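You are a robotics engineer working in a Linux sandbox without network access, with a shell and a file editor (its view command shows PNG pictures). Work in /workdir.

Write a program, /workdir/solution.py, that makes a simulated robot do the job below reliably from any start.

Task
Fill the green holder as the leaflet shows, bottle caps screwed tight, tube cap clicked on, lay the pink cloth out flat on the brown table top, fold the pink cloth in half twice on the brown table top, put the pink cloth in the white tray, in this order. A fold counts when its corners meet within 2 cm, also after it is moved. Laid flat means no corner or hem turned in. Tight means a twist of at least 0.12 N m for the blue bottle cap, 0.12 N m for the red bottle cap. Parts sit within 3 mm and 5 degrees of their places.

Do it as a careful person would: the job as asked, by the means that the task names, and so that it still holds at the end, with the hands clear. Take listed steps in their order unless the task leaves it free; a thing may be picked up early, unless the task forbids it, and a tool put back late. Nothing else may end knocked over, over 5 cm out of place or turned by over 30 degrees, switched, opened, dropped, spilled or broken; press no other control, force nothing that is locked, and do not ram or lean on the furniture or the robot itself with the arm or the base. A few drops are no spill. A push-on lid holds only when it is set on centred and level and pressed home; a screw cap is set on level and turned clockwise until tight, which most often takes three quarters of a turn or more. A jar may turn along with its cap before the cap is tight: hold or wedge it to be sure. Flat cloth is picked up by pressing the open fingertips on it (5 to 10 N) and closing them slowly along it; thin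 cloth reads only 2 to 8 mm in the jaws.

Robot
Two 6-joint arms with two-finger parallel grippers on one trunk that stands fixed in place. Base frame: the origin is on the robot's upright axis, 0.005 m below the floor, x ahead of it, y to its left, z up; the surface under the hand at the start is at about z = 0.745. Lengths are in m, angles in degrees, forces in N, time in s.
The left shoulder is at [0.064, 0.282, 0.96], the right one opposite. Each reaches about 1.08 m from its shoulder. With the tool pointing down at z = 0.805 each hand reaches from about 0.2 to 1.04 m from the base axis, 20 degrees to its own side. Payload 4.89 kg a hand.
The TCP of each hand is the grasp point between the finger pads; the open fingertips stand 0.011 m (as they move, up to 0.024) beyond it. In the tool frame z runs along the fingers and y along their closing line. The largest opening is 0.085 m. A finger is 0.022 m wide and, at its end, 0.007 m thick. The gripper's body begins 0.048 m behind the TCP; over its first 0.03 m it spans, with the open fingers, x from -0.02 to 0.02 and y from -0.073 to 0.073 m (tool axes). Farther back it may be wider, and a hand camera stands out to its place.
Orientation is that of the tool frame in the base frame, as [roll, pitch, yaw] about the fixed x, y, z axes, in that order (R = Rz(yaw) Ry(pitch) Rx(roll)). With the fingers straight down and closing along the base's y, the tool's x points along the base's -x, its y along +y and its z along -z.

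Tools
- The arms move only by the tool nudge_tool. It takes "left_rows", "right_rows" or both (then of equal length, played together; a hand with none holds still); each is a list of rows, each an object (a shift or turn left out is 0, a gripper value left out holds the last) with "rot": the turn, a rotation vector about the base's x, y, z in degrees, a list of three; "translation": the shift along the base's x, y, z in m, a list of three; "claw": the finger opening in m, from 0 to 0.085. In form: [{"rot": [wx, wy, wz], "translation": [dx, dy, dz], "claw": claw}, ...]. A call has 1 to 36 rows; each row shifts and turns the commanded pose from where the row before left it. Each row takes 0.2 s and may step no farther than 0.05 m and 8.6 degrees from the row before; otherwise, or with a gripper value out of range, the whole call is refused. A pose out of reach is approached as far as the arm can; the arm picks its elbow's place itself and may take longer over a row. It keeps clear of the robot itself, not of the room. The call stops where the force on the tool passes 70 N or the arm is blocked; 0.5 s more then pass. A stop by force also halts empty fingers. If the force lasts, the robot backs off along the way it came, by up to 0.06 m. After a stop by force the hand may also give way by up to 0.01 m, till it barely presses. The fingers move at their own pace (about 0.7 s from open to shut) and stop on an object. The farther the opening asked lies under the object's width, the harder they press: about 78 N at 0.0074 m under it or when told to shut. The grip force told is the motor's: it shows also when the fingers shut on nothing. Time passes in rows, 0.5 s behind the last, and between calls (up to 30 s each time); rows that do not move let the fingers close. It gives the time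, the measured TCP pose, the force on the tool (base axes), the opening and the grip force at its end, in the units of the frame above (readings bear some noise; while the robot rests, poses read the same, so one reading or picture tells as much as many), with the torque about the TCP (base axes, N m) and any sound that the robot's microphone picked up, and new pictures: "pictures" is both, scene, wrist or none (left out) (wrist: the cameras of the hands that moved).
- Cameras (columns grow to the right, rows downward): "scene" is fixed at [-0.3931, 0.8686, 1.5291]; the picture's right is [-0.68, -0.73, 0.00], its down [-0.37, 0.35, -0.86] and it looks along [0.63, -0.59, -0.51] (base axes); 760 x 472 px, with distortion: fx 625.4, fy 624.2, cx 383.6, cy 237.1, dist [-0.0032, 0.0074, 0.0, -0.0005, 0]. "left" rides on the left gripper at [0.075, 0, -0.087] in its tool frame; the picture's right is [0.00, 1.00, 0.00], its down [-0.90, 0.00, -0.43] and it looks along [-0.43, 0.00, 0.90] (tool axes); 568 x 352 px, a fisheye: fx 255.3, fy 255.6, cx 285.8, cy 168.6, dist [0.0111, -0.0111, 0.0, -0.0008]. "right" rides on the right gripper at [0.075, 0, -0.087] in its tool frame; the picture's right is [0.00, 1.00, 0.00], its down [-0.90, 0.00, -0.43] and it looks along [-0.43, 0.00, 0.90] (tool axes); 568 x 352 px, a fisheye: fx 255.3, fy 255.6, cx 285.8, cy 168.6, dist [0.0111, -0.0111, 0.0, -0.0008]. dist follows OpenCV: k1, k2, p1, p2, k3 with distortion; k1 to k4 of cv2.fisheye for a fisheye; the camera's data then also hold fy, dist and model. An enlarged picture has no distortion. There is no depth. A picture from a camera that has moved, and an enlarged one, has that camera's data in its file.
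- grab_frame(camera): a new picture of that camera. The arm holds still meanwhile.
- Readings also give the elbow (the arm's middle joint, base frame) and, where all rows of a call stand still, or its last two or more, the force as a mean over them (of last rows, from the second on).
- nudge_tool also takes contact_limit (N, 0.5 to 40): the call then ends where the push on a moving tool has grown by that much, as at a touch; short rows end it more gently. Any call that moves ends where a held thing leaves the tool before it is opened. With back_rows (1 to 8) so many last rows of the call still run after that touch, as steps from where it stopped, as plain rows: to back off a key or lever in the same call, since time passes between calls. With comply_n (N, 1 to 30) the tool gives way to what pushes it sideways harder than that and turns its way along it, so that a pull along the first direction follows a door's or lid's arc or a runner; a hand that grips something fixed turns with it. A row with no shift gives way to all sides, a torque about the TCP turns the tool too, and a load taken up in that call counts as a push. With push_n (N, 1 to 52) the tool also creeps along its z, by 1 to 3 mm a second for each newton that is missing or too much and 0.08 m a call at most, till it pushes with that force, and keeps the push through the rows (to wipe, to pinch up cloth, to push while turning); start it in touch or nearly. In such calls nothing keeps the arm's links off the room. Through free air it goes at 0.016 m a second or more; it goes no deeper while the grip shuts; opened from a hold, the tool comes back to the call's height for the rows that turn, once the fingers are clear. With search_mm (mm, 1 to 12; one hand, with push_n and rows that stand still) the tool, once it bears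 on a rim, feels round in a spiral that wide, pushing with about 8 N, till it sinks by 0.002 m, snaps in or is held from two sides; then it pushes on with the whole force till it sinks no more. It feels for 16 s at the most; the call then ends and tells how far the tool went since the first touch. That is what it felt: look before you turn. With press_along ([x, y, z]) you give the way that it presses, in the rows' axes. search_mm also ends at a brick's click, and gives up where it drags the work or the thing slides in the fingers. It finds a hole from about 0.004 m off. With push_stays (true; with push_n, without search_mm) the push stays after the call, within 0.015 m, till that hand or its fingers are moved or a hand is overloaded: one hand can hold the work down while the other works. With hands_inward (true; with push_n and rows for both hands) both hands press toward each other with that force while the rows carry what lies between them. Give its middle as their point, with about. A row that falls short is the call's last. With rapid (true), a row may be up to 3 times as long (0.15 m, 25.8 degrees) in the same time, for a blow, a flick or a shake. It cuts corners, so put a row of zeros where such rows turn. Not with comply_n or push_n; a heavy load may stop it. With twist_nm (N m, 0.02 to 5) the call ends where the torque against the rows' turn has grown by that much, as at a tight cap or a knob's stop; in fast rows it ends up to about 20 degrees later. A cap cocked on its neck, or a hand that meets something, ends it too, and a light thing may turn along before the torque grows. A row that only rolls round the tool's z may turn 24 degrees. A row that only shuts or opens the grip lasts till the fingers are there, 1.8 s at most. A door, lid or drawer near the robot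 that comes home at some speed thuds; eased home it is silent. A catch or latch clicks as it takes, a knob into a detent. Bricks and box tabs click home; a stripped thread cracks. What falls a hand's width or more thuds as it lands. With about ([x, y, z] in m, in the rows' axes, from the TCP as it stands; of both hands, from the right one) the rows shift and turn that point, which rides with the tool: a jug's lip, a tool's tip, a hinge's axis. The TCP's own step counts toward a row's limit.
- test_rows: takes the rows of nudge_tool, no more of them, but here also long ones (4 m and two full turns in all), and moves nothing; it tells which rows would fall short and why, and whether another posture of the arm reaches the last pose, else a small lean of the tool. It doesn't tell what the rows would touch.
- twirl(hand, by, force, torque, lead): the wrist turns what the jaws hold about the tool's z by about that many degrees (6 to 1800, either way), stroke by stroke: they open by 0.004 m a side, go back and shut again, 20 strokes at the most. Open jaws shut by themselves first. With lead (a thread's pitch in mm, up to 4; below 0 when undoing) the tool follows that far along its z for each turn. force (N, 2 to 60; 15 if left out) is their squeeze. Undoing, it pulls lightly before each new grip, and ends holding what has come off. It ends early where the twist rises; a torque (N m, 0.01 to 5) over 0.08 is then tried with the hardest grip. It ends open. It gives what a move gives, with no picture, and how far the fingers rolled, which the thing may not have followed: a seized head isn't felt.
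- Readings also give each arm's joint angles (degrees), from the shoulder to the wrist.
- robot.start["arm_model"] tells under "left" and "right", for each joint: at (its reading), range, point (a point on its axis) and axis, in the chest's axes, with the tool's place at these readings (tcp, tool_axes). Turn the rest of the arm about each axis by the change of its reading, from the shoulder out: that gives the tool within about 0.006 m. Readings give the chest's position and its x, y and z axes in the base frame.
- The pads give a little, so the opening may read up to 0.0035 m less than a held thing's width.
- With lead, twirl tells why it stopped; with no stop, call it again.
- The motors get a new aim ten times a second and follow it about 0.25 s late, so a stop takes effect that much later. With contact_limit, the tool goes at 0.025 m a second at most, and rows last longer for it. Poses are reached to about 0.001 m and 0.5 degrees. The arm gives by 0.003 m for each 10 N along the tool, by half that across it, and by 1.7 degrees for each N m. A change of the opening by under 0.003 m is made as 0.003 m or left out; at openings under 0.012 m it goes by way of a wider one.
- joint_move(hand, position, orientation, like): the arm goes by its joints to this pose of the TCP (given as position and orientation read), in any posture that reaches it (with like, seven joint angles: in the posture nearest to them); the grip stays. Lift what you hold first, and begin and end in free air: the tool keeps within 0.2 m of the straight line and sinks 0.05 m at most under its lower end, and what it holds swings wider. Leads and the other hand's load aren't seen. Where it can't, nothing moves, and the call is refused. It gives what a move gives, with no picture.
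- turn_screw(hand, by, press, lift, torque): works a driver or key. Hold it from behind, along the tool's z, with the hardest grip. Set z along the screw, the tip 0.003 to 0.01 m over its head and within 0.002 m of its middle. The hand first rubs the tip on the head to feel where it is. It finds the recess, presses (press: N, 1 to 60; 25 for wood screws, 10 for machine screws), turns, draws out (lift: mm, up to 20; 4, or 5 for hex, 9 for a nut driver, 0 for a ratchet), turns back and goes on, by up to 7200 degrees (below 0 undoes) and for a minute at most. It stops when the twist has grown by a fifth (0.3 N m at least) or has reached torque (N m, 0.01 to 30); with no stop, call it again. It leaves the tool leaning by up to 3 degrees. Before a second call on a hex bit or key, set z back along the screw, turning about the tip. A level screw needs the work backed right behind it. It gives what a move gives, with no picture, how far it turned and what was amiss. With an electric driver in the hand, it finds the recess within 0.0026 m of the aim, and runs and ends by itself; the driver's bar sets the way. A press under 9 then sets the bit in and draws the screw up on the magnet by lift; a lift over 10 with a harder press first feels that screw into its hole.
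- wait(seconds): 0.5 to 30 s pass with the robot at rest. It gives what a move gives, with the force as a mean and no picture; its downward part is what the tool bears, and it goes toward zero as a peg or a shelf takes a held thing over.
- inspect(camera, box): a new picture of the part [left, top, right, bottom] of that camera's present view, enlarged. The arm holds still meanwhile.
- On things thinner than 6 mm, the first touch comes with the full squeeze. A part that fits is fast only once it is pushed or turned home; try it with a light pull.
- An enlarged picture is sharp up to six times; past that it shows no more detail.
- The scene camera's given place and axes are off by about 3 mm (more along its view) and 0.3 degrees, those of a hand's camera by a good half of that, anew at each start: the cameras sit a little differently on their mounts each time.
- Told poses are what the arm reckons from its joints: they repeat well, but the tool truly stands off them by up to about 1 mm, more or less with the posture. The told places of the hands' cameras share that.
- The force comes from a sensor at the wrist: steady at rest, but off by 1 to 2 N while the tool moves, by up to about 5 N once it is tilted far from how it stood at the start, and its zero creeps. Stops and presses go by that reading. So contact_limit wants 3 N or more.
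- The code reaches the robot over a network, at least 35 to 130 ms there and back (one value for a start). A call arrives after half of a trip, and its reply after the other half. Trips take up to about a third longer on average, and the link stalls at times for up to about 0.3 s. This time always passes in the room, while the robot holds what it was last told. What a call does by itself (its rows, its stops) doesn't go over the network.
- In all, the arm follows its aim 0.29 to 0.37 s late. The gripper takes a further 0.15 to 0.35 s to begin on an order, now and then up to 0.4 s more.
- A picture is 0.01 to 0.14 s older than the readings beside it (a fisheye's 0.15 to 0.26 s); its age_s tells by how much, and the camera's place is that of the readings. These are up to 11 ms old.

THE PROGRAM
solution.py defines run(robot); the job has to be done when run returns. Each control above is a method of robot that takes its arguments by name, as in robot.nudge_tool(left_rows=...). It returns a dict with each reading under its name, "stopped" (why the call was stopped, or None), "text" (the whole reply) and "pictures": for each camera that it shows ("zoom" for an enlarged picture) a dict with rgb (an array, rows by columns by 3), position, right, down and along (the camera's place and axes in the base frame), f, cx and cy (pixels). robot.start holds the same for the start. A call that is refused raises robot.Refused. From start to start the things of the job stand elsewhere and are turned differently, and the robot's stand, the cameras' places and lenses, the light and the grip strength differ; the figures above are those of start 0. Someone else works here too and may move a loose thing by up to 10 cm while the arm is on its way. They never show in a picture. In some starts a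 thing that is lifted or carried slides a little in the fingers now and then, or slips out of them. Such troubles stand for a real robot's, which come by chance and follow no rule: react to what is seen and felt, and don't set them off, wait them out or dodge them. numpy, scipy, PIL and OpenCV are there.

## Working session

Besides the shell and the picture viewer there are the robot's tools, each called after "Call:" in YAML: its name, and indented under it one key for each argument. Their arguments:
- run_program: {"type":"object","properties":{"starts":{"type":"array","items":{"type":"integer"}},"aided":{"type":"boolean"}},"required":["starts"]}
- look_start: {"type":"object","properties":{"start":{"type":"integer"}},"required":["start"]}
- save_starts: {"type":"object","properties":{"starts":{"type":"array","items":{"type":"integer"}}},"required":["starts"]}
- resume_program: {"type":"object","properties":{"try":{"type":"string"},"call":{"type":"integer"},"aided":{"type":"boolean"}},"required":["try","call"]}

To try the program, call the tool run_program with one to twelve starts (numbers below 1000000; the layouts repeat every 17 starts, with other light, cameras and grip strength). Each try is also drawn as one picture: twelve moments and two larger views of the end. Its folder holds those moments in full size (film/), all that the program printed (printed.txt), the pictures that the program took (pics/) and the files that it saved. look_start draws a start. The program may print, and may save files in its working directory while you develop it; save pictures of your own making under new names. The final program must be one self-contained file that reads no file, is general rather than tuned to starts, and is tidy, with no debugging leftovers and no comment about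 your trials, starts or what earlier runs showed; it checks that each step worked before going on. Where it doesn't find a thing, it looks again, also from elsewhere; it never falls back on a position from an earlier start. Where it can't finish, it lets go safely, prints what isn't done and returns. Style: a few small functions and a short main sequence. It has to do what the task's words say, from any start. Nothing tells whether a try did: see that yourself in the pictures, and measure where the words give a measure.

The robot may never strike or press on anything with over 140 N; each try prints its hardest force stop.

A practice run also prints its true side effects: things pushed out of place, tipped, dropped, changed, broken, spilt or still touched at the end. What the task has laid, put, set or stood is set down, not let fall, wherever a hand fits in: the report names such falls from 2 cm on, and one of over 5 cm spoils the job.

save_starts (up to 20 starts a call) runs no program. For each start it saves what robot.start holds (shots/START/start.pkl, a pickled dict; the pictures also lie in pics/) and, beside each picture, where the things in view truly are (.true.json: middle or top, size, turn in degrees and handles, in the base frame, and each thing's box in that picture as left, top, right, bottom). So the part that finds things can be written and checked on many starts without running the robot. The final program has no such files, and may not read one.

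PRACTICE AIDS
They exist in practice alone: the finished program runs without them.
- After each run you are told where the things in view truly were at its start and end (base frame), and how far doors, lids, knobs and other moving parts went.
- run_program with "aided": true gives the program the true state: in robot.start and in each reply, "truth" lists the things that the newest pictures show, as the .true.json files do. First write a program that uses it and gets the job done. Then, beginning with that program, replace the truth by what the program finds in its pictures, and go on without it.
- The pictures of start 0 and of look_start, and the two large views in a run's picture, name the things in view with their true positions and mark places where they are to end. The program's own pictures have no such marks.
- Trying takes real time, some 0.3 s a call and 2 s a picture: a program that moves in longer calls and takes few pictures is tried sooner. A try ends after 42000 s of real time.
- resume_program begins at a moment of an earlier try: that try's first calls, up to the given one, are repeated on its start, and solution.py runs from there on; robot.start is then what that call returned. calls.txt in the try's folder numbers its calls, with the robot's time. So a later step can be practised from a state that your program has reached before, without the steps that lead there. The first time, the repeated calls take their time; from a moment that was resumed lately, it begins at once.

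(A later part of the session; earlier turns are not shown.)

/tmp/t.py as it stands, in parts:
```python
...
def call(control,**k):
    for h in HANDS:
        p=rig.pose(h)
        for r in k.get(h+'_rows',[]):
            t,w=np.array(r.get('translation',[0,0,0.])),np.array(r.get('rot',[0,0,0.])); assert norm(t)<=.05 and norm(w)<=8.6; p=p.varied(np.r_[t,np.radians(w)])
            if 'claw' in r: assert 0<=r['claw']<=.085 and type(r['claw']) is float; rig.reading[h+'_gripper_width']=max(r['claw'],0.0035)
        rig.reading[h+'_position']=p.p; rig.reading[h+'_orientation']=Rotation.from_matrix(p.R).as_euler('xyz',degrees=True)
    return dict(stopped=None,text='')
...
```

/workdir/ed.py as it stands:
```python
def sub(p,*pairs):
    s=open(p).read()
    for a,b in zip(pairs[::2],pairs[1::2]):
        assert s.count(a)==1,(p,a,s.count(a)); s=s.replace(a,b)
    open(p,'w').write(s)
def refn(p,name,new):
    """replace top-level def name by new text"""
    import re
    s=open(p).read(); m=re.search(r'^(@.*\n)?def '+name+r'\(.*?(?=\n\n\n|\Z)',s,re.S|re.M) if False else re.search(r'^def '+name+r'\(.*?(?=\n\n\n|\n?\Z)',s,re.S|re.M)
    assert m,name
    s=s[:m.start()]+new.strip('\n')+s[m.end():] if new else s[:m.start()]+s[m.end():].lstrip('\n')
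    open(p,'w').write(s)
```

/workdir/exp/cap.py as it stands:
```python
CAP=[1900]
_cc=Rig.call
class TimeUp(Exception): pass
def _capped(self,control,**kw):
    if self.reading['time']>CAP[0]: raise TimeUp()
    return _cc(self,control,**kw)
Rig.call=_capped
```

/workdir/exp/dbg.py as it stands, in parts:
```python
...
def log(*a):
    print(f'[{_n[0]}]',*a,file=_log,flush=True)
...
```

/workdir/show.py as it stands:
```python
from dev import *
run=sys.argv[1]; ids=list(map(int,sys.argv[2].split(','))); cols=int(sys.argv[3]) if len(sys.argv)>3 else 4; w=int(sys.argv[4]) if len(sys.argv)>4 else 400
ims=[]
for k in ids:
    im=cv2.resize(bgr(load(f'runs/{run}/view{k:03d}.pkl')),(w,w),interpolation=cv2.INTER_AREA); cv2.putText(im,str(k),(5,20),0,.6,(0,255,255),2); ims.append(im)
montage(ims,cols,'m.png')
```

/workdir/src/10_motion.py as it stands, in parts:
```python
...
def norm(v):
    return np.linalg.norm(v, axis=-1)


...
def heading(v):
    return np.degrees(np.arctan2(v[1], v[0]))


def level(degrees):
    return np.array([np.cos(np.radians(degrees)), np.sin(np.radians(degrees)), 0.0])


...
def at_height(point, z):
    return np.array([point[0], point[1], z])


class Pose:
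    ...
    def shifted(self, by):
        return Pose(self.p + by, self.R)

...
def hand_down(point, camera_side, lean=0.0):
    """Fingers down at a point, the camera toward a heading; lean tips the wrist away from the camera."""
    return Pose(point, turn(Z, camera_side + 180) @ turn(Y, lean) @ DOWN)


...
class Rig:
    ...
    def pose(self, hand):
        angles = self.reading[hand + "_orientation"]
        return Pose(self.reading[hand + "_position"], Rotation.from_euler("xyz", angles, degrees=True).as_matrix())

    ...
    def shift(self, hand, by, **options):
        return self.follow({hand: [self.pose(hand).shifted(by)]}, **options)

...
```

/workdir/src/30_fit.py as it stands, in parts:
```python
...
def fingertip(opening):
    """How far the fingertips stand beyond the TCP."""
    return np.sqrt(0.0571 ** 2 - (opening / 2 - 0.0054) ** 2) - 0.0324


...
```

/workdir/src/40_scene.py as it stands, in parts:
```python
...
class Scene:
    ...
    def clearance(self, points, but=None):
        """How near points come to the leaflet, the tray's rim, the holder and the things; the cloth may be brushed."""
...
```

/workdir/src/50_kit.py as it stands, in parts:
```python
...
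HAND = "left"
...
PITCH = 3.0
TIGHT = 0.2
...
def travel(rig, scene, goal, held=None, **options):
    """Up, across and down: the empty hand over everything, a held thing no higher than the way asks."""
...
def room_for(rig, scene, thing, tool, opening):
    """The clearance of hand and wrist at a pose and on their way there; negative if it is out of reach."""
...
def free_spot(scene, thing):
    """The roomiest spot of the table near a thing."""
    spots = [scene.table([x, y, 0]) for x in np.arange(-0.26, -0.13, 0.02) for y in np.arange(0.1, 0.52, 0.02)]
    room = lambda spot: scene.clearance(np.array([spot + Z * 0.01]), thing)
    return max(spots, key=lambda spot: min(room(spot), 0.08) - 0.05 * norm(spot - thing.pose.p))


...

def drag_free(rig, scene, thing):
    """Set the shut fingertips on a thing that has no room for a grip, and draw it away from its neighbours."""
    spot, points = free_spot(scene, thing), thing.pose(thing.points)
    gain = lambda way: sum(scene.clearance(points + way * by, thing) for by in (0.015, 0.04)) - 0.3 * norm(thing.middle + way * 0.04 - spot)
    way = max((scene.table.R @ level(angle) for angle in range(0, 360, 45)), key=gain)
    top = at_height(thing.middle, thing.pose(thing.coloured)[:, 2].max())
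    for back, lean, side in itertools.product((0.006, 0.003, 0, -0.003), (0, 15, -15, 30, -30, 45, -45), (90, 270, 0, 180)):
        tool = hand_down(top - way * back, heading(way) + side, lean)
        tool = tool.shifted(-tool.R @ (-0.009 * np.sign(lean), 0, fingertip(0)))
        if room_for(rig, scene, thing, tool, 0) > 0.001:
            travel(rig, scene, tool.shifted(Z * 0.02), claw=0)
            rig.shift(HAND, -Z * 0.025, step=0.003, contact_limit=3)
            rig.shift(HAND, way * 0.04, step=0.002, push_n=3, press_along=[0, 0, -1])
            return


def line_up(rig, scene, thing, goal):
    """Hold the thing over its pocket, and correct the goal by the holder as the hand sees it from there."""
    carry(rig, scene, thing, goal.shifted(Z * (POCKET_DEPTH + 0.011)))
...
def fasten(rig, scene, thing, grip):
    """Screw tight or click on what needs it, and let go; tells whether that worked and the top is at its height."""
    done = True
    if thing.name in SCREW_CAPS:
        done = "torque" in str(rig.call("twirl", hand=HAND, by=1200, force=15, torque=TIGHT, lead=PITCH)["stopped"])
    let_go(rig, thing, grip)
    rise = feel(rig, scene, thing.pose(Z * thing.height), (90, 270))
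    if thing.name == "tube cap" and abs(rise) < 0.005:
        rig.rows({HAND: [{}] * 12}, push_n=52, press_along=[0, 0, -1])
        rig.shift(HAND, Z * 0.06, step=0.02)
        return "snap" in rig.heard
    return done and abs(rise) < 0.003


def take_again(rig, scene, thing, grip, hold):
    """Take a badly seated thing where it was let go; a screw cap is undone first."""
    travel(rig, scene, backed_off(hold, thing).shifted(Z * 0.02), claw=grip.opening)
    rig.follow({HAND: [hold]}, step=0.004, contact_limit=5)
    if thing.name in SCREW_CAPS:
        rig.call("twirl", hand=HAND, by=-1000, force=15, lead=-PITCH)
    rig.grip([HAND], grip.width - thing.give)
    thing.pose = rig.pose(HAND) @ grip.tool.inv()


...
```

```bash
cd /workdir && grep -A6 ">> drag_free" runs/106_start180/log.txt | cut -c1-260 | head -40; grep -h -A6 ">> drag_free" runs/06[01]*/log.txt | cut -c1-260 | grep -E "push_n|drag" | head -20; cat exp/h3.py exp/h4.py; sed -n 150,267p src/40_scene.py
```

```text
[55] >> drag_free
[56]     t=102.5 w=96 nudge  l:[0.7791, 0.3489, 0.8023] [-179.8, -0.1, 132.5] F[0.7, 1.0, -1.4] T[-0.12, 0.11, 0.02] w0.0 g60.5 
[57]     t=104.1 w=97 nudge {'contact_limit': 3} l:[0.7792, 0.3489, 0.7948] [-179.8, -0.1, 132.5] F[0.0, 1.1, -0.1] T[-0.14, 0.01, 0.02] w0.0 g60.7 ["stopped in row 5 (left hand): the force on the tool changed by as much as was asked; the commanded pose now li
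[58]     t=109.0 w=102 nudge {'push_n': 3, 'press_along': [0, 0, -1]} l:[0.8085, 0.3763, 0.7904] [-179.8, 0.0, 132.5] F[-0.7, -0.4, 2.6] T[-0.08, 0.0, 0.0] w0.0 g60.7 
[58] PRINT Trying again: the hand has no room to take the anti-static bottle
[59]     t=110.5 w=103 nudge  l:[0.8085, 0.3764, 0.8289] [-179.8, 0.0, 132.5] F[0.6, 1.1, -1.1] T[-0.14, 0.09, 0.0] w0.006 g0.0 
[60]     t=113.2 w=104 nudge  l:[0.8445, 0.3533, 0.8985] [180.0, -8.7, 179.9] F[0.4, 1.1, -0.6] T[-0.14, 0.09, 0.02] w0.0852 g0.0 
--
[174] >> drag_free
[175]     t=441.5 w=374 nudge  l:[0.7948, 0.2444, 0.8019] [180.0, -0.4, 177.3] F[0.6, 1.6, -0.4] T[-0.19, 0.1, 0.02] w0.0 g59.1 
[176]     t=444.0 w=375 nudge {'contact_limit': 3} l:[0.7949, 0.2444, 0.7822] [180.0, -0.4, 177.3] F[1.3, 0.1, 0.2] T[-0.01, 0.17, 0.0] w0.0 g59.8 ["stopped in row 9 (left hand): the force on the tool changed by as much as was asked; the commanded pose now lie
[177]     t=448.9 w=380 nudge {'push_n': 3, 'press_along': [0, 0, -1]} l:[0.7929, 0.2043, 0.7832] [179.9, -0.4, 177.3] F[0.6, 2.5, 4.0] T[-0.07, 0.15, 0.0] w0.0 g59.5 
[177] PRINT Trying again: the hand has no room to take the tube
[178]     t=450.4 w=381 nudge  l:[0.793, 0.2042, 0.8215] [180.0, -0.1, 177.3] F[1.0, 1.0, -0.2] T[-0.13, 0.14, -0.01] w0.006 g0.1 
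[179]     t=452.1 w=382 nudge  l:[0.8559, 0.238, 0.8991] [180.0, -8.7, 179.9] F[0.5, 1.6, -0.1] T[-0.19, 0.07, 0.06] w0.0852 g0.0 
--
[180] >> drag_free
[181]     t=459.4 w=390 nudge  l:[0.7934, 0.2387, 0.8022] [179.9, 0.2, 177.3] F[0.7, 1.1, -0.6] T[-0.13, 0.1, 0.02] w0.0 g55.2 
[182]     t=461.9 w=392 nudge {'contact_limit': 3} l:[0.7936, 0.2386, 0.782] [179.9, 0.2, 177.3] F[-0.3, 1.6, 0.1] T[-0.2, -0.03, 0.01] w0.0 g55.1 ["stopped in row 9 (left hand): the force on the tool changed by as much as was asked; the commanded pose now lie
[183]     t=466.9 w=396 nudge {'push_n': 3, 'press_along': [0, 0, -1]} l:[0.7909, 0.1999, 0.7832] [179.7, 0.2, 177.3] F[-0.5, 3.9, 4.3] T[-0.19, -0.03, -0.01] w0.0 g55.7 
[183] PRINT Trying again: the hand has no room to take the tube
[184]     t=468.4 w=397 nudge  l:[0.7905, 0.1989, 0.8215] [-179.8, 0.4, 177.3] F[0.5, 0.9, 0.1] T[-0.12, 0.08, 0.0] w0.006 g0.1 
[185]     t=470.1 w=398 nudge  l:[0.8551, 0.2331, 0.8991] [179.9, -8.7, -179.9] F[0.9, 1.7, -0.2] T[-0.21, 0.12, 0.03] w0.0852 g0.1 
--
[186] >> drag_free
[187]     t=476.6 w=406 nudge  l:[0.7927, 0.2332, 0.8025] [-179.9, -0.1, 177.4] F[0.6, 0.4, -0.2] T[-0.04, 0.1, 0.0] w0.0 g57.0 
[188]     t=479.2 w=408 nudge {'contact_limit': 3} l:[0.7928, 0.2331, 0.782] [-179.9, -0.1, 177.4] F[0.6, 1.4, 0.2] T[-0.15, 0.11, 0.03] w0.0 g56.5 ["stopped in row 9 (left hand): the force on the tool changed by as much as was asked; the commanded pose now li
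[189]     t=484.1 w=412 nudge {'push_n': 3, 'press_along': [0, 0, -1]} l:[0.7914, 0.1936, 0.7844] [180.0, 0.0, 177.4] F[1.1, 2.8, 6.3] T[-0.03, 0.21, -0.01] w0.0 g57.4 
[189] PRINT Trying again: the hand has no room to take the tube
[190]     t=485.6 w=413 nudge  l:[0.791, 0.1928, 0.8215] [-180.0, -0.1, 177.3] F[0.1, 0.9, -1.1] T[-0.09, 0.02, -0.03] w0.006 g0.1 
[191]     t=487.4 w=414 nudge  l:[0.8541, 0.2276, 0.8984] [180.0, -8.6, 179.8] F[-0.2, 0.6, -0.1] T[-0.03, -0.02, 0.01] w0.0852 g0.1 
--
[192] >> drag_free
[193]     t=493.9 w=423 nudge  l:[0.7922, 0.229, 0.8028] [-180.0, 0.0, 177.3] F[-0.2, 0.8, -0.5] T[-0.09, -0.03, 0.0] w0.0 g53.2 
[194]     t=496.5 w=424 nudge {'contact_limit': 3} l:[0.7923, 0.229, 0.7821] [-180.0, 0.0, 177.3] F[0.2, 1.2, 0.0] T[-0.15, 0.04, 0.0] w0.0 g65.8 ["stopped in row 9 (left hand): the force on the tool changed by as much as was asked; the commanded pose now lies
[195]     t=501.4 w=428 nudge {'push_n': 3, 'press_along': [0, 0, -1]} l:[0.7904, 0.1896, 0.7833] [179.9, 0.1, 177.3] F[1.8, 2.1, 3.6] T[-0.03, 0.12, -0.02] w0.0 g53.4 
[195] PRINT Trying again: the hand has no room to take the tube
[196]     t=502.9 w=429 nudge  l:[0.7899, 0.189, 0.8216] [179.9, 0.1, 177.3] F[-0.2, 0.8, -1.0] T[-0.06, -0.03, -0.01] w0.006 g0.1 
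[197]     t=504.7 w=430 nudge  l:[0.8537, 0.2232, 0.8987] [-179.9, -8.3, -179.9] F[0.1, 1.3, -0.1] T[-0.16, 0.01, 0.04] w0.0848 g0.2 
--
[199] >> drag_free
[202] >> drag_free
[205] >> drag_free
[208] >> drag_free
[211] >> drag_free
[214] >> drag_free
[217] >> drag_free
[220] >> drag_free
[223] >> drag_free
[226] >> drag_free
[229] >> drag_free
[155] >> drag_free
[158]     t=350.7 w=425 nudge {'push_n': 3, 'press_along': [0, 0, -1]} l:[0.7586, 0.1407, 0.7916] [179.7, 0.3, -174.7] F[-0.5, -0.9, 2.8] T[-0.03, -0.04, -0.01] w0.0 g40.8 
[173] >> drag_free
[176]     t=396.2 w=417 nudge {'push_n': 3, 'press_along': [0, 0, -1]} l:[0.5972, 0.2855, 0.7871] [-179.9, 0.2, 51.6] F[-0.4, -0.2, 0.6] T[0.02, -0.05, 0.0] w0.0 g68.4 
# practice only: let each thing go once on its way, to exercise the recovery
_carry=carry; _dropped=set(); _rng=[None]
def carry(rig,scene,thing,goal):
    if thing.name in _dropped or _rng[0].random()<.25: return _carry(rig,scene,thing,goal)
    _dropped.add(thing.name); f=rig.follow; u=_rng[0].uniform(.3,1.05)
    rig.follow=lambda paths,**k: f({h:p[:max(2,int(len(p)*u))] for h,p in paths.items()},**k)
    try: _carry(rig,scene,thing,goal)
    finally: del rig.follow
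    rig.grip([HAND],rig.width(HAND)+.012); rig.call('wait',seconds=1); rig.call('grab_frame',camera='left')
    t=truth(rig,NAMES[thing.name]); log('DROP',thing.name,round(u,2),scene.table.inv()(thing.middle).round(3),'->',t and (scene.table.inv()(t['centre']).round(3),t['tilt']))
    raise Trouble('practice drop')
def run(robot):
    global LEAFLET_ORDER
    rig=Rig(robot); _rng[0]=np.random.default_rng(int(abs(robot.start['left_position'][0])*1e4)); scene=find_scene(rig)
    try: fill_holder(rig,scene)
    except Trouble as t: print('FAILED',t)
    put_down(rig,scene)
_pr=lambda *a,**k: None
def print(*a,**k):
    if k: k['file'].write(' '.join(map(str,a))+'\n'); k['file'].flush()
    else: log('PRINT',*a)
# practice only: let things go once over the holder's back edge, to exercise the recovery
def carry(rig,scene,thing,goal):
    if thing.name in _dropped or _rng[0].random()<.35: return _carry(rig,scene,thing,goal)
    _dropped.add(thing.name)
    to=goal.shifted(scene.table.R[:,0]*_rng[0].uniform(.028,.05))
    if not rig.arm[HAND].reaches(to@thing.pose.inv()@rig.pose(HAND)): return _carry(rig,scene,thing,goal)
    _carry(rig,scene,thing,to)
    rig.grip([HAND],rig.width(HAND)+.012); rig.call('wait',seconds=1); rig.call('grab_frame',camera='left')
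    t=truth(rig,NAMES[thing.name]); log('DROP',thing.name,1.0,scene.table.inv()(thing.middle).round(3),'->',t and (scene.table.inv()(t['centre']).round(3),t['tilt']))
    raise Trouble('practice drop')
    return np.concatenate([around(loop, loop, 0.002) for loop in loops])


def fit_holder(view, pose, freedom, hidden=0, reach=0.005):
    green = view.mask("green")
    top = green & (view.light > np.percentile(view.light[green], 75) - 0.4) if green.any() else green
    rims = holder_rims()
    rims = rims[view.holds(view.pixels(pose(rims[:, 0])))]
    return fit(view, top, lambda _: rims, pose, freedom, view.hidden | hidden, reach)


def find_holder(view, height):
    """The holder's pose, from the green patch that its rims fit best; None if there is none."""
    found = []
    for patch in outlines(view.mask("green"), 800)[:3]:
        middle, sides, angle = cv2.minAreaRect(np.float32(view.on_plane(patch, height)[:, :2]))
        for yaw in np.array([0, 180]) + angle + 90 * (sides[0] > sides[1]):
            guess = Pose(at_height(middle, height), turn(Z, yaw))
            found.append(fit_holder(view, guess, (0.01, 0.01, 0.015, 0, 0, 3), reach=0.012))
    pose, share = max(found, key=lambda each: each[1], default=(None, 0))
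    return pose if share > 0.55 else None


def find_leaflet(view, table):
    """The leaflet's frame: its foot is the line on the table with most white behind it and least in front."""
    white = cv2.GaussianBlur(np.float32(view.mask("white")), (0, 0), 2)
    strips = np.array([[(x, y, 0) for y in np.linspace(-0.21, 0.21, 43)] for x in (0.006, -0.006)])
    places = itertools.product(np.arange(0, 0.2, 0.005), np.arange(0.06, 0.4, 0.01), [turn(Z, yaw) for yaw in range(-20, 21, 2)])
    frames = (table @ Pose([x, y, 0], R) for x, y, R in places)
    return max(frames, key=lambda frame: np.subtract(*sample(white, view.pixels(frame(strips)))).sum())


class Scene:
    """What is known of the table: its frame, the holder, the leaflet, the tray, the things and the cloth."""

    def __init__(self, holder):
        self.holder, self.table = holder, holder @ TABLE_FROM_HOLDER
        self.z, self.tray = self.table.p[2], self.table @ Pose([-0.15, TRAY_Y, 0])
        self.things, self.cloth, self.leaflet = make_things(), np.empty((0, 3)), None

    def known(self, but=None):
        return [thing for thing in self.things.values() if thing.pose and thing is not but]

    def covered(self, view, things):
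        return shadow(view, Pose(), [thing.pose(solid(body)) for thing in things for body in thing.bodies])

    def top(self, view, beyond=0.0):
        """The pixels that show the table left of the tray, and so much of the bench beyond its left end."""
        corners = np.array([(x, y, 0) for x in (-0.338, 0.25) for y in (-0.21, 0.588 + beyond)])
        return shadow(view, self.table, [corners]) & ~shadow(view, self.leaflet, [LEAFLET])

    def bare(self, view):
        """The same without the holder and what it holds."""
        taken = shadow(view, self.holder, [solid(HOLDER)]) | self.covered(view, [t for t in self.known() if t.home])
        return self.top(view) & ~taken

    def patches(self, view, mask, thinnest=3):
        """The hulls of those patches of a mask that are large enough for a thing."""
        mask = cv2.morphologyEx(mask, cv2.MORPH_OPEN, np.ones((thinnest, thinnest), np.uint8))
        return [cv2.convexHull(np.float32(patch)) for patch in outlines(mask, (0.012 * view.f / (view.camera.p[2] - self.z)) ** 2)]

    def strays(self, view, thing):
        """Patches of a thing's colours that no other thing accounts for, as far as it may have rolled."""
        alike = self.covered(view, [other for other in self.known(but=thing) if set(other.colours) & set(thing.colours)])
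        free = self.top(view, 0.2 * thing.round) & ~cv2.dilate(alike | view.hidden, np.ones((7, 7), np.uint8))
        return self.patches(view, thing.mask(view) & free, 7)

    def guesses(self, view, thing):
        """Resting poses that might explain a patch of the thing's colours."""
        for hull in self.patches(view, thing.mask(view) & self.bare(view)):
            spot = view.on_plane(middle_of(hull), self.z)[0]
            for rests in thing.rests():
                laid = sorted((thing.laid_over(view, hull, rest.shifted(spot)) for rest in rests), key=lambda g: -g[1])
                yield from (pose for pose, overlap in laid[:3] if overlap > 0.5)

    def update(self, view):
        """Give each loose thing the place that a view, or else an earlier one, bears out best."""
        loose, sightings = [thing for thing in self.things.values() if not thing.home], []
        for thing in loose:
            guesses, thing.trust = list(self.guesses(view, thing)), thing.trust * 0.8
            if thing.pose and view.holds(view.pixels(thing.pose(thing.corners)), 8).all():
                guesses, thing.trust = guesses + [thing.pose], 0.0
                if thing.shows(view, thing.pose, view.mask("brown")) > 0.5:
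                    thing.pose = None
            sightings += [(*thing.sighting(view, guess), thing) for guess in guesses]
        for pose, trust, thing in sorted(sightings, key=lambda sighting: -sighting[1]):
            middle = pose(Z * thing.height / 2)
            rivals = [thing] + [other for other in loose if other.pose and norm((other.middle - middle)[:2]) < 0.019]
            if trust > max(0.6, *(rival.trust for rival in rivals)):
                for rival in rivals:
                    rival.pose, rival.trust = None, 0.0
                thing.pose, thing.trust = pose, trust
        self.note_cloth(view)

    def note_cloth(self, view):
        pink = cv2.erode(np.uint8(view.mask("pink")) & self.bare(view), np.ones((7, 7), np.uint8))
        points = view.on_plane(np.argwhere(pink[::5, ::5])[:, ::-1] * 5, self.z + 0.01)
        self.cloth = np.r_[self.cloth[~view.holds(view.pixels(self.cloth))], points]

    def clearance(self, points, but=None):
        """How near points come to the leaflet, the tray's rim, the holder and the things; the cloth may be brushed."""
        low = points[points[:, 2] < self.z + 0.15]
        x, y, z = self.leaflet.inv()(points).T
        gaps = [np.maximum.reduce([0.4 * z - x - 0.006, abs(y) - 0.225, z - 0.28]).min()]
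        x, y, z = abs(self.tray.inv()(points)).T
        gaps.append(np.maximum(abs(np.maximum(x, y) - TRAY / 2) - 0.004, z - TRAY_RIM).min())
        for pose, bodies in [(self.holder, [HOLDER])] + [(each.pose, each.bodies) for each in self.known(but)]:
            near = pose.inv()(low[norm(low - pose.p) < 0.16])
            gaps += [distance_to(body, near).min() for body in bodies if len(near)]
        lowest = low[low[:, 2] < self.z + 0.025]
        if len(lowest) and len(self.cloth):
            gaps.append(0.002 + KDTree(self.cloth[:, :2]).query(lowest[:, :2])[0].min() / 2)
        return min(gaps)


def middle_of(polygon):
    moments = cv2.moments(polygon)
    return np.array([moments["m10"], moments["m01"]]) / max(moments["m00"], 1e-9)
```

```bash
cd /workdir && python3 - <<'EOF'
from ed import *
refn('src/50_kit.py','drag_free','''def drag_free(rig, scene, thing):
    """Set the shut fingertips behind the end of a thing that has no room for a grip, or on it, and move it clear."""
    spot, points = free_spot(scene, thing), thing.pose(thing.points)
    gain = lambda way: sum(scene.clearance(points + way * by, thing) for by in (0.015, 0.04)) - 0.3 * norm(thing.middle + way * 0.04 - spot)
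    way = max((scene.table.R @ level(angle) for angle in range(0, 360, 45)), key=gain)
    top = at_height(thing.middle, thing.pose(thing.coloured)[:, 2].max())
    touches = [top - way * back for back in (0.006, 0.003, 0, -0.003)]
    if abs(way @ thing.pose.R[:, 2]) > 0.9:
        touches.insert(0, at_height(thing.middle, points[:, 2].min() + 0.002) - way * (thing.height / 2 + 0.015))
    for touch, lean, side in itertools.product(touches, (0, 15, -15, 30, -30, 45, -45), (90, 270, 0, 180)):
        tool = hand_down(touch, heading(way) + side, lean)
        tool = tool.shifted(-tool.R @ (-0.009 * np.sign(lean), 0, fingertip(0)))
        if room_for(rig, scene, thing, tool, 0) > 0.001:
            travel(rig, scene, tool.shifted(Z * 0.02), claw=0)
            rig.shift(HAND, -Z * 0.025, step=0.003, contact_limit=3)
            rig.shift(HAND, way * 0.045, step=0.002, push_n=3, press_along=[0, 0, -1])
            return
''')
sub('src/50_kit.py','''        done = "torque" in str(rig.call("twirl", hand=HAND, by=1200, force=15, torque=TIGHT, lead=PITCH)["stopped"])
''','''        turns = (rig.call("twirl", hand=HAND, by=1200, force=force, torque=TIGHT, lead=PITCH) for force in (15, 40, 40))
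        done = any("torque" in str(reply["stopped"]) for reply in turns)
''','''rig.call("twirl", hand=HAND, by=-1000, force=15, lead=-PITCH)''','''rig.call("twirl", hand=HAND, by=-900, force=40)''')
EOF
cat exp/kit.py; cat exp/k0.py; cat > exp/undo.py <<'EOF'
# practice only: pretend that the first screwing did not sit right, to exercise the undo path
_fast=fasten; _once=set()
def fasten(rig,scene,thing,grip):
    r=_fast(rig,scene,thing,grip)
    if thing.name=='blue cap' and not _once: _once.add(1); log('PRETEND'); return False
    return r
EOF
./b.sh exp/k0.py exp/c0.py exp/h1.py exp/cap.py exp/undo.py exp/h3.py exp/h4.py
```

```text
def fold_away(rig,scene): pass
NAMES={'cleaner bottle':'cleaner dropper bottle','anti-static bottle':'anti-static dropper bottle','block':'teal polishing block','blower':'orange dust blower','tube':'purple swab tube','brush':'yellow dusting brush','blue cap':'blue bottle cap','red cap':'red bottle cap','tube cap':'white tube cap'}
def ps(p): return f"{np.round(p.p*1000,1).tolist()} z{np.round(p.R[:,2],3).tolist()} yaw{heading(p.R[:,0]):.1f}" if p else None
_tfit=Thing.fit
def _tf(self,view,pose,freedom,*a,**kw):
    r=_tfit(self,view,pose,freedom,*a,**kw)
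    if freedom!=ANY_PLACE: log('  FIT',self.name,'v',view.id,f'{r[1]:.2f}','d',np.round((r[0].p-pose.p)*1000,1),np.round(rotvec(r[0].R@pose.R.T),1))
    return r
Thing.fit=_tf
_fh=fit_holder
def fit_holder(view,pose,*a,**kw):
    r=_fh(view,pose,*a,**kw); log('  FIT holder v',view.id,f'{r[1]:.2f}','d',np.round((r[0].p-pose.p)*1000,1)); return r
_plan=plan
def plan(rig,scene,thing,ways,goals):
    t=time.process_time(); r=_plan(rig,scene,thing,ways,goals)
    if r:
        g,goal=r; a,b=thing.pose@g.tool,goal@g.tool
        log('PLAN',thing.name,ps(thing.pose),f'w{g.width:.3f} o{g.opening:.3f}','take',ps(a),f'{room_for(rig,scene,thing,a,g.opening):.4f}','put',ps(b),f'{room_for(rig,scene,thing,b,g.width+.008):.4f}',f'{time.process_time()-t:.1f}s')
    return r
def tr(rig,thing,tag=''):
    t=truth(rig,NAMES[thing.name])
    log('TRUE',tag,thing.name,t and (t['centre'],t['yaw'],t['tilt'],t['foot_top_z']),'mine',thing.pose and (thing.pose(Z*thing.height/2),ps(thing.pose)))
_lu=line_up
def line_up(rig,scene,thing,goal):
    r=_lu(rig,scene,thing,goal); rig.call('grab_frame',camera='left'); t=truth(rig,NAMES[thing.name])
    if t: log('INHAND',thing.name,'true-mine',np.round((t['centre']-thing.pose(Z*thing.height/2))*1000,1),'tilt',t['tilt'],'yaw',t['yaw'],'w',rig.width('left'))
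    return r

_tt=feel
def feel(*a):
    r=_tt(*a); log('TOP',round(r*1000,1)); return r
_lh=lower_home
def lower_home(rig,thing,goal,slack):
    try: _lh(rig,thing,goal,slack)
    finally: log('SEAT',thing.name,np.round((thing.pose.p-goal.p)*1000,1),'F',rig.force('left'))
_cal=calibrate
def calibrate(rig,h):
    r=_cal(rig,h); log('CAL',h,r,rig.mount[h].p); return r
_pr=print
def print(*a,**k):
    if not k: log('PRINT',*a)
    _pr(*a,**k)
_up=Scene.update
def _upd(self,view):
    _up(self,view); log('  SCENE v',view.id,' '.join(f"{n[:6]}:{th.trust:.2f}{'' if th.upright else 'L'}" for n,th in self.things.items() if th.pose and not th.home))
Scene.update=_upd

UNDEF {'z', 'corners'}
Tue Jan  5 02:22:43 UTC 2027
```

Call:
run_program:
  starts: [180,184]
  aided: true

```text
start 180: the program ran to its end; ended at 915 s after 235 calls; force stops 0; side effects: none; picture: runs/107_start180/film.png
truly, at the start (base frame, m): cleaner dropper bottle middle [0.646, 0.278, 0.777], turned -122.0 degrees; anti-static dropper bottle middle [0.571, 0.332, 0.777], turned -171.0 degrees; yellow dusting brush middle [0.522, 0.293, 0.744], turned 90.0 degrees; purple swab tube middle [0.527, 0.206, 0.773], turned 81.0 degrees; orange dust blower middle [0.648, -0.017, 0.783], turned -34.0 degrees; teal polishing block middle [0.588, 0.444, 0.763], turned 143.0 degrees; blue bottle cap middle [0.576, 0.174, 0.748], turned -175.0 degrees; red bottle cap middle [0.555, 0.037, 0.748], turned -148.0 degrees; white tube cap middle [0.656, 0.124, 0.745], turned 1.0 degrees; pink cloth middle [0.658, -0.137, 0.753], its own corners [[0.667, -0.08, 0.738], [0.727, -0.158, 0.738], [0.715, -0.253, 0.738], [0.602, -0.123, 0.742]], 29% lying open; brown table top top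 [0.774, -0.081, 0.737], turned -93.0 degrees; tray top [0.607, -0.403, 0.741], turned -93.0 degrees; white tray middle [0.607, -0.403, 0.747], turned -93.0 degrees
truly, at the end (base frame, m): cleaner dropper bottle middle [0.735, 0.335, 0.781], turned -93.0 degrees; anti-static dropper bottle middle [0.731, 0.289, 0.781], turned -93.0 degrees; yellow dusting brush middle [0.815, 0.251, 0.771], turned 103.0 degrees; purple swab tube middle [0.518, 0.233, 0.748], turned 18.0 degrees; orange dust blower middle [0.648, -0.017, 0.783], turned -34.0 degrees; teal polishing block middle [0.588, 0.444, 0.763], turned 143.0 degrees; blue bottle cap middle [0.735, 0.335, 0.815], turned 83.0 degrees; red bottle cap middle [0.731, 0.289, 0.815], turned -34.0 degrees; white tube cap middle [0.656, 0.124, 0.745], turned 1.0 degrees; pink cloth middle [0.658, -0.137, 0.753], its own corners [[0.667, -0.08, 0.738], [0.727, -0.158, 0.738], [0.715, -0.253, 0.738], [0.602, -0.123, 0.742]], 29% lying open; tray top [0.607, -0.403, 0.741], turned -93.0 degrees; white tray middle [0.607, -0.403, 0.747], turned -93.0 degrees

start 184: the program ran to its end; ended at 1058 s after 403 calls; force stops 0; side effects: none; picture: runs/107_start184/film.png
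truly, at the start (base frame, m): cleaner dropper bottle middle [0.619, 0.508, 0.786], turned 59.0 degrees; anti-static dropper bottle middle [0.697, 0.406, 0.786], turned 92.0 degrees; yellow dusting brush middle [0.568, 0.371, 0.753], turned 107.0 degrees; purple swab tube middle [0.497, 0.381, 0.782], turned 69.0 degrees; orange dust blower middle [0.684, 0.078, 0.792], turned 140.0 degrees; teal polishing block middle [0.511, 0.284, 0.772], turned 13.0 degrees; blue bottle cap middle [0.647, 0.384, 0.757], turned 97.0 degrees; red bottle cap middle [0.618, 0.139, 0.757], turned 165.0 degrees; white tube cap middle [0.55, 0.503, 0.754], turned -125.0 degrees; pink cloth middle [0.754, 0.008, 0.762], its own corners [[0.783, 0.059, 0.747], [0.782, -0.06, 0.75], [0.778, -0.106, 0.747], [0.695, 0.048, 0.748]], 27% lying open; brown table top top [0.858, 0.023, 0.746], turned -84.0 degrees; tray top [0.743, -0.321, 0.75], turned -84.0 degrees; white tray middle [0.743, -0.321, 0.756], turned -84.0 degrees
truly, at the end (base frame, m): cleaner dropper bottle middle [0.757, 0.427, 0.79], turned 98.0 degrees; anti-static dropper bottle middle [0.761, 0.381, 0.79], turned 95.0 degrees; yellow dusting brush middle [0.764, 0.348, 0.807], turned 77.0 degrees; purple swab tube middle [0.768, 0.318, 0.786], turned -84.0 degrees; orange dust blower middle [0.773, 0.276, 0.796], turned -130.0 degrees; teal polishing block middle [0.776, 0.23, 0.776], turned 96.0 degrees; blue bottle cap middle [0.757, 0.427, 0.824], turned -107.0 degrees; red bottle cap middle [0.761, 0.381, 0.824], turned 172.0 degrees; white tube cap middle [0.768, 0.318, 0.82], turned 68.0 degrees; pink cloth middle [0.754, 0.008, 0.762], its own corners [[0.783, 0.059, 0.747], [0.782, -0.06, 0.75], [0.778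, -0.106, 0.747], [0.695, 0.048, 0.748]], 27% lying open; brown table top top [0.858, 0.023, 0.746], turned -84.0 degrees; tray top [0.743, -0.321, 0.75], turned -84.0 degrees; white tray middle [0.743, -0.321, 0.756], turned -84.0 degrees
```

```bash
cd /workdir && for s in 180 184; do echo == $s; grep -E "twirl|DROP|PRINT|PRETEND|>> |TOP|ASKEW|CRASH" runs/107_start$s/log.txt | sed 's/l:\[\([^]]*\)\].*w0/\1 w0/' | cut -c1-230; done
```

```text
== 180
[10] TOP -0.3
[13] >> fill_holder
[35] TOP -0.2
[46] DROP anti-static bottle 1.0 [-0.015  0.367  0.077] -> (array([-0.013,  0.366,  0.044]), 0)
[46] PRINT Trying again: practice drop
[68] TOP -0.1
[78]     t=199.0 w=158 twirl {'hand': 'left', 'by': 1200, 'force': 15, 'torque': 0.2, 'lead': 3.0} 0.7344, 0.3352, 0.8322 w0.0332 g0.1 ['fingers rolled: 722.0', 'strokes: 6', 'stopped: the twist at the wrist rose to the torque ask
[82] TOP 0.7
[82] PRETEND
[85]     t=280.3 w=219 twirl {'hand': 'left', 'by': -900, 'force': 40} 0.7356, 0.3364, 0.8439 w0.034 g0.2 ['fingers rolled: -791.0', 'strokes: 6']
[90] PRINT Trying again: the blue cap did not sit right
[101]     t=376.1 w=297 twirl {'hand': 'left', 'by': 1200, 'force': 15, 'torque': 0.2, 'lead': 3.0} 0.7346, 0.3351, 0.8321 w0.034 g0.1 ['fingers rolled: 896.0', 'strokes: 7', 'stopped: the twist at the wrist rose to the torque ask
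[105] TOP 0.6
[115]     t=454.9 w=366 twirl {'hand': 'left', 'by': 1200, 'force': 15, 'torque': 0.2, 'lead': 3.0} 0.7323, 0.2891, 0.8322 w0.034 g0.1 ['fingers rolled: 732.0', 'strokes: 6', 'stopped: the twist at the wrist rose to the torque ask
[119] TOP 0.7
[130] DROP brush 1.0 [-0.025  0.333  0.094] -> (array([-0.02 ,  0.332,  0.084]), 4)
[130] PRINT Trying again: practice drop
[151] >> seek
[155] ASKEW brush v 34 [0.7853 0.2517 0.756 ] [797.7, 255.8, 790.6] z[-0.366, -0.06, -0.929] yaw-9.6 0.67
[155] >> plan_aside
[157] PRINT Trying again: the brush is no longer where it was
[160] >> plan_aside
[160] >> drag_free
[163] PRINT Trying again: the hand has no room to take the brush
[166] >> plan_aside
[170] PRINT Trying again: the fingers met something at the brush
[173] >> plan_aside
[178] PRINT Trying again: the brush is not in the jaws
[181] >> plan_aside
[185] PRINT Trying again: the fingers met something at the brush
[188] >> plan_aside
[193] PRINT Trying again: the brush is not in the jaws
[196] >> plan_aside
[200] PRINT Trying again: the fingers met something at the brush
[203] >> plan_aside
[207] PRINT Trying again: the fingers met something at the brush
[210] >> plan_aside
[215] PRINT Trying again: the brush is not in the jaws
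[218] >> plan_aside
[222] PRINT Trying again: the fingers met something at the brush
[225] >> plan_aside
[229] PRINT Trying again: the fingers met something at the brush
[231] PRINT FAILED the brush is not in its place
== 184
[10] TOP 1.4
[13] >> fill_holder
[32] DROP cleaner bottle 1.0 [-0.028  0.412  0.077] -> (array([-0.024,  0.415,  0.066]), 8)
[32] PRINT Trying again: practice drop
[37] >> plan_aside
[64] TOP -0.1
[82] TOP -0.1
[93] DROP blue cap 1.0 [-0.03   0.413  0.104] -> (array([-0.047,  0.533,  0.011]), 90)
[93] PRINT Trying again: practice drop
[98] >> plan_aside
[117]     t=279.6 w=223 twirl {'hand': 'left', 'by': 1200, 'force': 15, 'torque': 0.2, 'lead': 3.0} 0.7559, 0.4274, 0.8416 w0.0344 g0.2 ['fingers rolled: 736.0', 'strokes: 6', 'stopped: the twist at the wrist rose to the torque as
[121] TOP 0.6
[121] PRETEND
[124]     t=364.7 w=292 twirl {'hand': 'left', 'by': -900, 'force': 40} 0.7567, 0.4274, 0.8519 w0.0344 g0.1 ['fingers rolled: -900.0', 'strokes: 6']
[129] PRINT Trying again: the blue cap did not sit right
[140]     t=445.8 w=365 twirl {'hand': 'left', 'by': 1200, 'force': 15, 'torque': 0.2, 'lead': 3.0} 0.7568, 0.4263, 0.8422 w0.0337 g0.0 ['fingers rolled: 736.0', 'strokes: 6', 'stopped: the twist at the wrist rose to the torque as
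[144] TOP 0.6
[155] DROP red cap 1.0 [-0.013  0.366  0.104] -> (array([0.112, 0.319, 0.011]), 90)
[155] PRINT Trying again: practice drop
[160] >> plan_aside
[160] >> drag_free
[163] PRINT Trying again: the hand has no room to take the red cap
[166] >> plan_aside
[177] >> plan_aside
[188] >> plan_aside
[194] PRINT Trying again: the hand was stopped on its way: stopped in row 18 (left hand): the held thing left the tool; the commanded pose is now the measured one
[197] >> plan_aside
[208] >> plan_aside
[227]     t=711.6 w=630 twirl {'hand': 'left', 'by': 1200, 'force': 15, 'torque': 0.2, 'lead': 3.0} 0.7613, 0.3811, 0.8399 w0.034 g0.1 ['fingers rolled: 736.0', 'strokes: 6', 'stopped: the twist at the wrist rose to the torque ask
[231] TOP 0.5
[249] TOP -0.5
[260] DROP tube 1.0 [-0.01   0.303  0.073] -> (array([0.004, 0.306, 0.036]), 0)
[260] PRINT Trying again: practice drop
[281] TOP -0.3
[292] DROP tube cap 1.0 [-0.013  0.303  0.092] -> (array([-0.01 ,  0.307,  0.01 ]), 15)
[292] PRINT Trying again: practice drop
[308] TOP 1.3
[321] DROP block 1.0 [-0.023  0.213  0.063] -> (array([0.039, 0.211, 0.02 ]), 90)
[321] PRINT Trying again: practice drop
[326] >> plan_aside
[353] TOP -1.2
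[364] DROP blower 1.0 [-0.031  0.261  0.082] -> (array([0.041, 0.25 , 0.018]), 90)
[364] PRINT Trying again: practice drop
[369] >> plan_aside
[398] TOP -0.4
```

```bash
cd /workdir && grep -n -E "^\[(15[5-9]|16[0-9]|17[0-8])\]" runs/107_start180/log.txt | cut -c1-300; python3 show.py 107_start180 34,35,36,39,40,42 3 1500 2>&1 | tail -2
```

```text
184:[155] ASKEW brush v 34 [0.7853 0.2517 0.756 ] [797.7, 255.8, 790.6] z[-0.366, -0.06, -0.929] yaw-9.6 0.67
185:[155] TRUE  brush ([0.811, 0.252, 0.778], 106.0, 54, [0.736, 0.821]) mine None
186:[155] >> plan_aside
187:[155] PLAN brush [797.7, 255.8, 790.6] z[-0.366, -0.06, -0.929] yaw-9.6 w0.016 o0.034 take [782.0, 241.5, 790.5] z[0.562, 0.659, -0.5] yaw49.5 0.0136 put [606.9, 318.2, 764.0] z[0.125, -0.219, -0.968] yaw102.9 0.0312 10.2s
188:[156]     t=545.9 w=451 nudge  l:[0.7687, 0.226, 0.8021] [179.8, -60.1, 50.0] F[-0.6, 1.3, -0.9] T[-0.04, -0.11, -0.17] w0.0336 g0.0 
189:[157]   FIT brush v 36 0.10 d [-1.   2.1  0. ] [ 0.   0.  -3.6]
190:[157] PRINT Trying again: the brush is no longer where it was
191:[158]     t=547.6 w=452 nudge  l:[0.7684, 0.2252, 0.8426] [179.8, -60.1, 50.0] F[-0.6, 0.3, -1.9] T[0.12, -0.19, -0.1] w0.0396 g0.0 
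192:[159]     t=552.5 w=455 nudge  l:[0.8382, 0.2525, 0.8989] [-179.9, -8.7, 179.8] F[1.1, 1.1, -0.8] T[-0.13, 0.16, 0.01] w0.0852 g0.1 
193:[160]   SCENE v 37 block:0.33 blower:0.73 tube:0.26 brush:0.80L tube c:0.63
194:[160] >> plan_aside
195:[160] >> drag_free
196:[161]     t=576.9 w=486 nudge  l:[0.7675, 0.2582, 0.837] [179.9, 0.2, 42.2] F[-0.3, 0.3, -1.2] T[0.0, -0.06, 0.0] w0.0 g60.5 
197:[162]     t=579.4 w=488 nudge {'contact_limit': 3} l:[0.768, 0.2585, 0.8119] [179.9, 0.2, 42.2] F[0.4, 0.1, -0.3] T[0.0, 0.08, 0.02] w0.0 g60.8 
198:[163]     t=584.7 w=492 nudge {'push_n': 3, 'press_along': [0, 0, -1]} l:[0.7977, 0.2261, 0.7786] [179.9, 0.2, 42.3] F[0.7, 0.3, -0.9] T[-0.03, 0.11, 0.02] w0.0 g60.8 
199:[163] PRINT Trying again: the hand has no room to take the brush
200:[164]     t=586.3 w=492 nudge  l:[0.798, 0.2259, 0.8178] [179.9, 0.2, 42.2] F[1.3, 0.8, -0.8] T[-0.08, 0.19, 0.0] w0.006 g0.0 
201:[165]     t=591.2 w=495 nudge  l:[0.833, 0.254, 0.8996] [179.8, -8.5, 180.0] F[0.4, 0.9, -1.1] T[-0.1, 0.09, 0.01] w0.0852 g0.1 
202:[166]   SCENE v 38 block:0.26 blower:0.59 tube:0.21 brush:0.74L tube c:0.50
203:[166] >> plan_aside
204:[166] PLAN brush [794.3, 252.1, 790.6] z[-0.371, 0.006, -0.929] yaw-19.9 w0.016 o0.034 take [776.3, 240.9, 790.5] z[0.671, 0.548, -0.5] yaw39.2 0.0027 put [606.9, 318.2, 764.0] z[0.125, -0.219, -0.968] yaw102.9 0.0312 10.5s
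205:[167]     t=615.9 w=530 nudge  l:[0.76, 0.2279, 0.8014] [-179.9, -60.0, 39.2] F[0.0, 0.5, -1.5] T[0.02, -0.14, -0.06] w0.0344 g0.2 
206:[168]   FIT brush v 39 0.57 d [ 1.1 -5.4  0. ] [ -0.    0.  -29.9]
207:[169]     t=617.8 w=532 nudge  l:[0.7531, 0.2405, 0.8044] [-179.8, -60.2, 9.4] F[-5.0, -5.0, -0.7] T[0.1, -0.35, 0.13] w0.034 g0.1 ['the left forearm leant on something, up to 25 N']
208:[170]     t=618.9 w=533 nudge {'contact_limit': 5} l:[0.7534, 0.2407, 0.8045] [-179.2, -60.4, 9.0] F[-2.0, -1.8, -1.7] T[-0.02, -0.34, -0.08] w0.034 g0.1 ["stopped in row 2 (left hand): the force on the tool changed by as much as was asked; the commanded pose now lies on the row's line, as far a
209:[170] PRINT Trying again: the fingers met something at the brush
210:[171]     t=620.4 w=534 nudge  l:[0.7533, 0.2421, 0.8442] [-179.7, -59.9, 9.3] F[-1.8, 1.5, -2.2] T[-0.13, -0.4, -0.23] w0.04 g0.1 
211:[172]     t=626.4 w=538 nudge  l:[0.8384, 0.2584, 0.8986] [179.7, -8.6, -179.8] F[1.1, 1.0, -0.9] T[-0.11, 0.17, 0.03] w0.0848 g0.0 
212:[173]   SCENE v 40 block:0.21 blower:0.47 tube:0.17 brush:0.76L tube c:0.40
213:[173] >> plan_aside
214:[173] PLAN brush [793.8, 252.7, 790.6] z[-0.371, -0.001, -0.929] yaw-18.9 w0.016 o0.034 take [776.0, 241.2, 790.5] z[0.661, 0.56, -0.5] yaw40.3 0.0047 put [606.9, 318.2, 764.0] z[0.125, -0.219, -0.968] yaw102.9 0.0312 10.4s
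215:[174]     t=650.6 w=571 nudge  l:[0.7599, 0.2275, 0.8024] [179.8, -60.0, 40.4] F[-0.8, 1.7, -1.3] T[-0.06, -0.18, -0.23] w0.034 g0.0 
216:[175]   FIT brush v 41 0.17 d [-0.2 -2.4  0. ] [ -0.    0.  -12.9]
217:[176]     t=651.7 w=573 nudge  l:[0.7599, 0.2275, 0.8025] [179.8, -60.0, 40.5] F[-0.8, 1.7, -1.1] T[-0.06, -0.17, -0.22] w0.034 g0.0 
218:[177]     t=653.4 w=574 nudge {'contact_limit': 5} l:[0.7764, 0.2413, 0.7909] [-179.2, -60.1, 39.6] F[0.1, 0.7, -1.3] T[0.01, -0.11, -0.07] w0.034 g0.0 
219:[178]     t=655.0 w=575 nudge  l:[0.7763, 0.2412, 0.7908] [-179.2, -60.1, 39.6] F[0.2, 1.0, -1.2] T[-0.02, -0.11, -0.09] w0.012 g0.1 
220:[178] PRINT Trying again: the brush is not in the jaws
```

View /workdir/m.png

```text
read_image /workdir/m.png failed: ret.returncode=1, ret.stderr=b'convert: the picture is 4500x3000 pixels; each side may be at most 4096\n'
```

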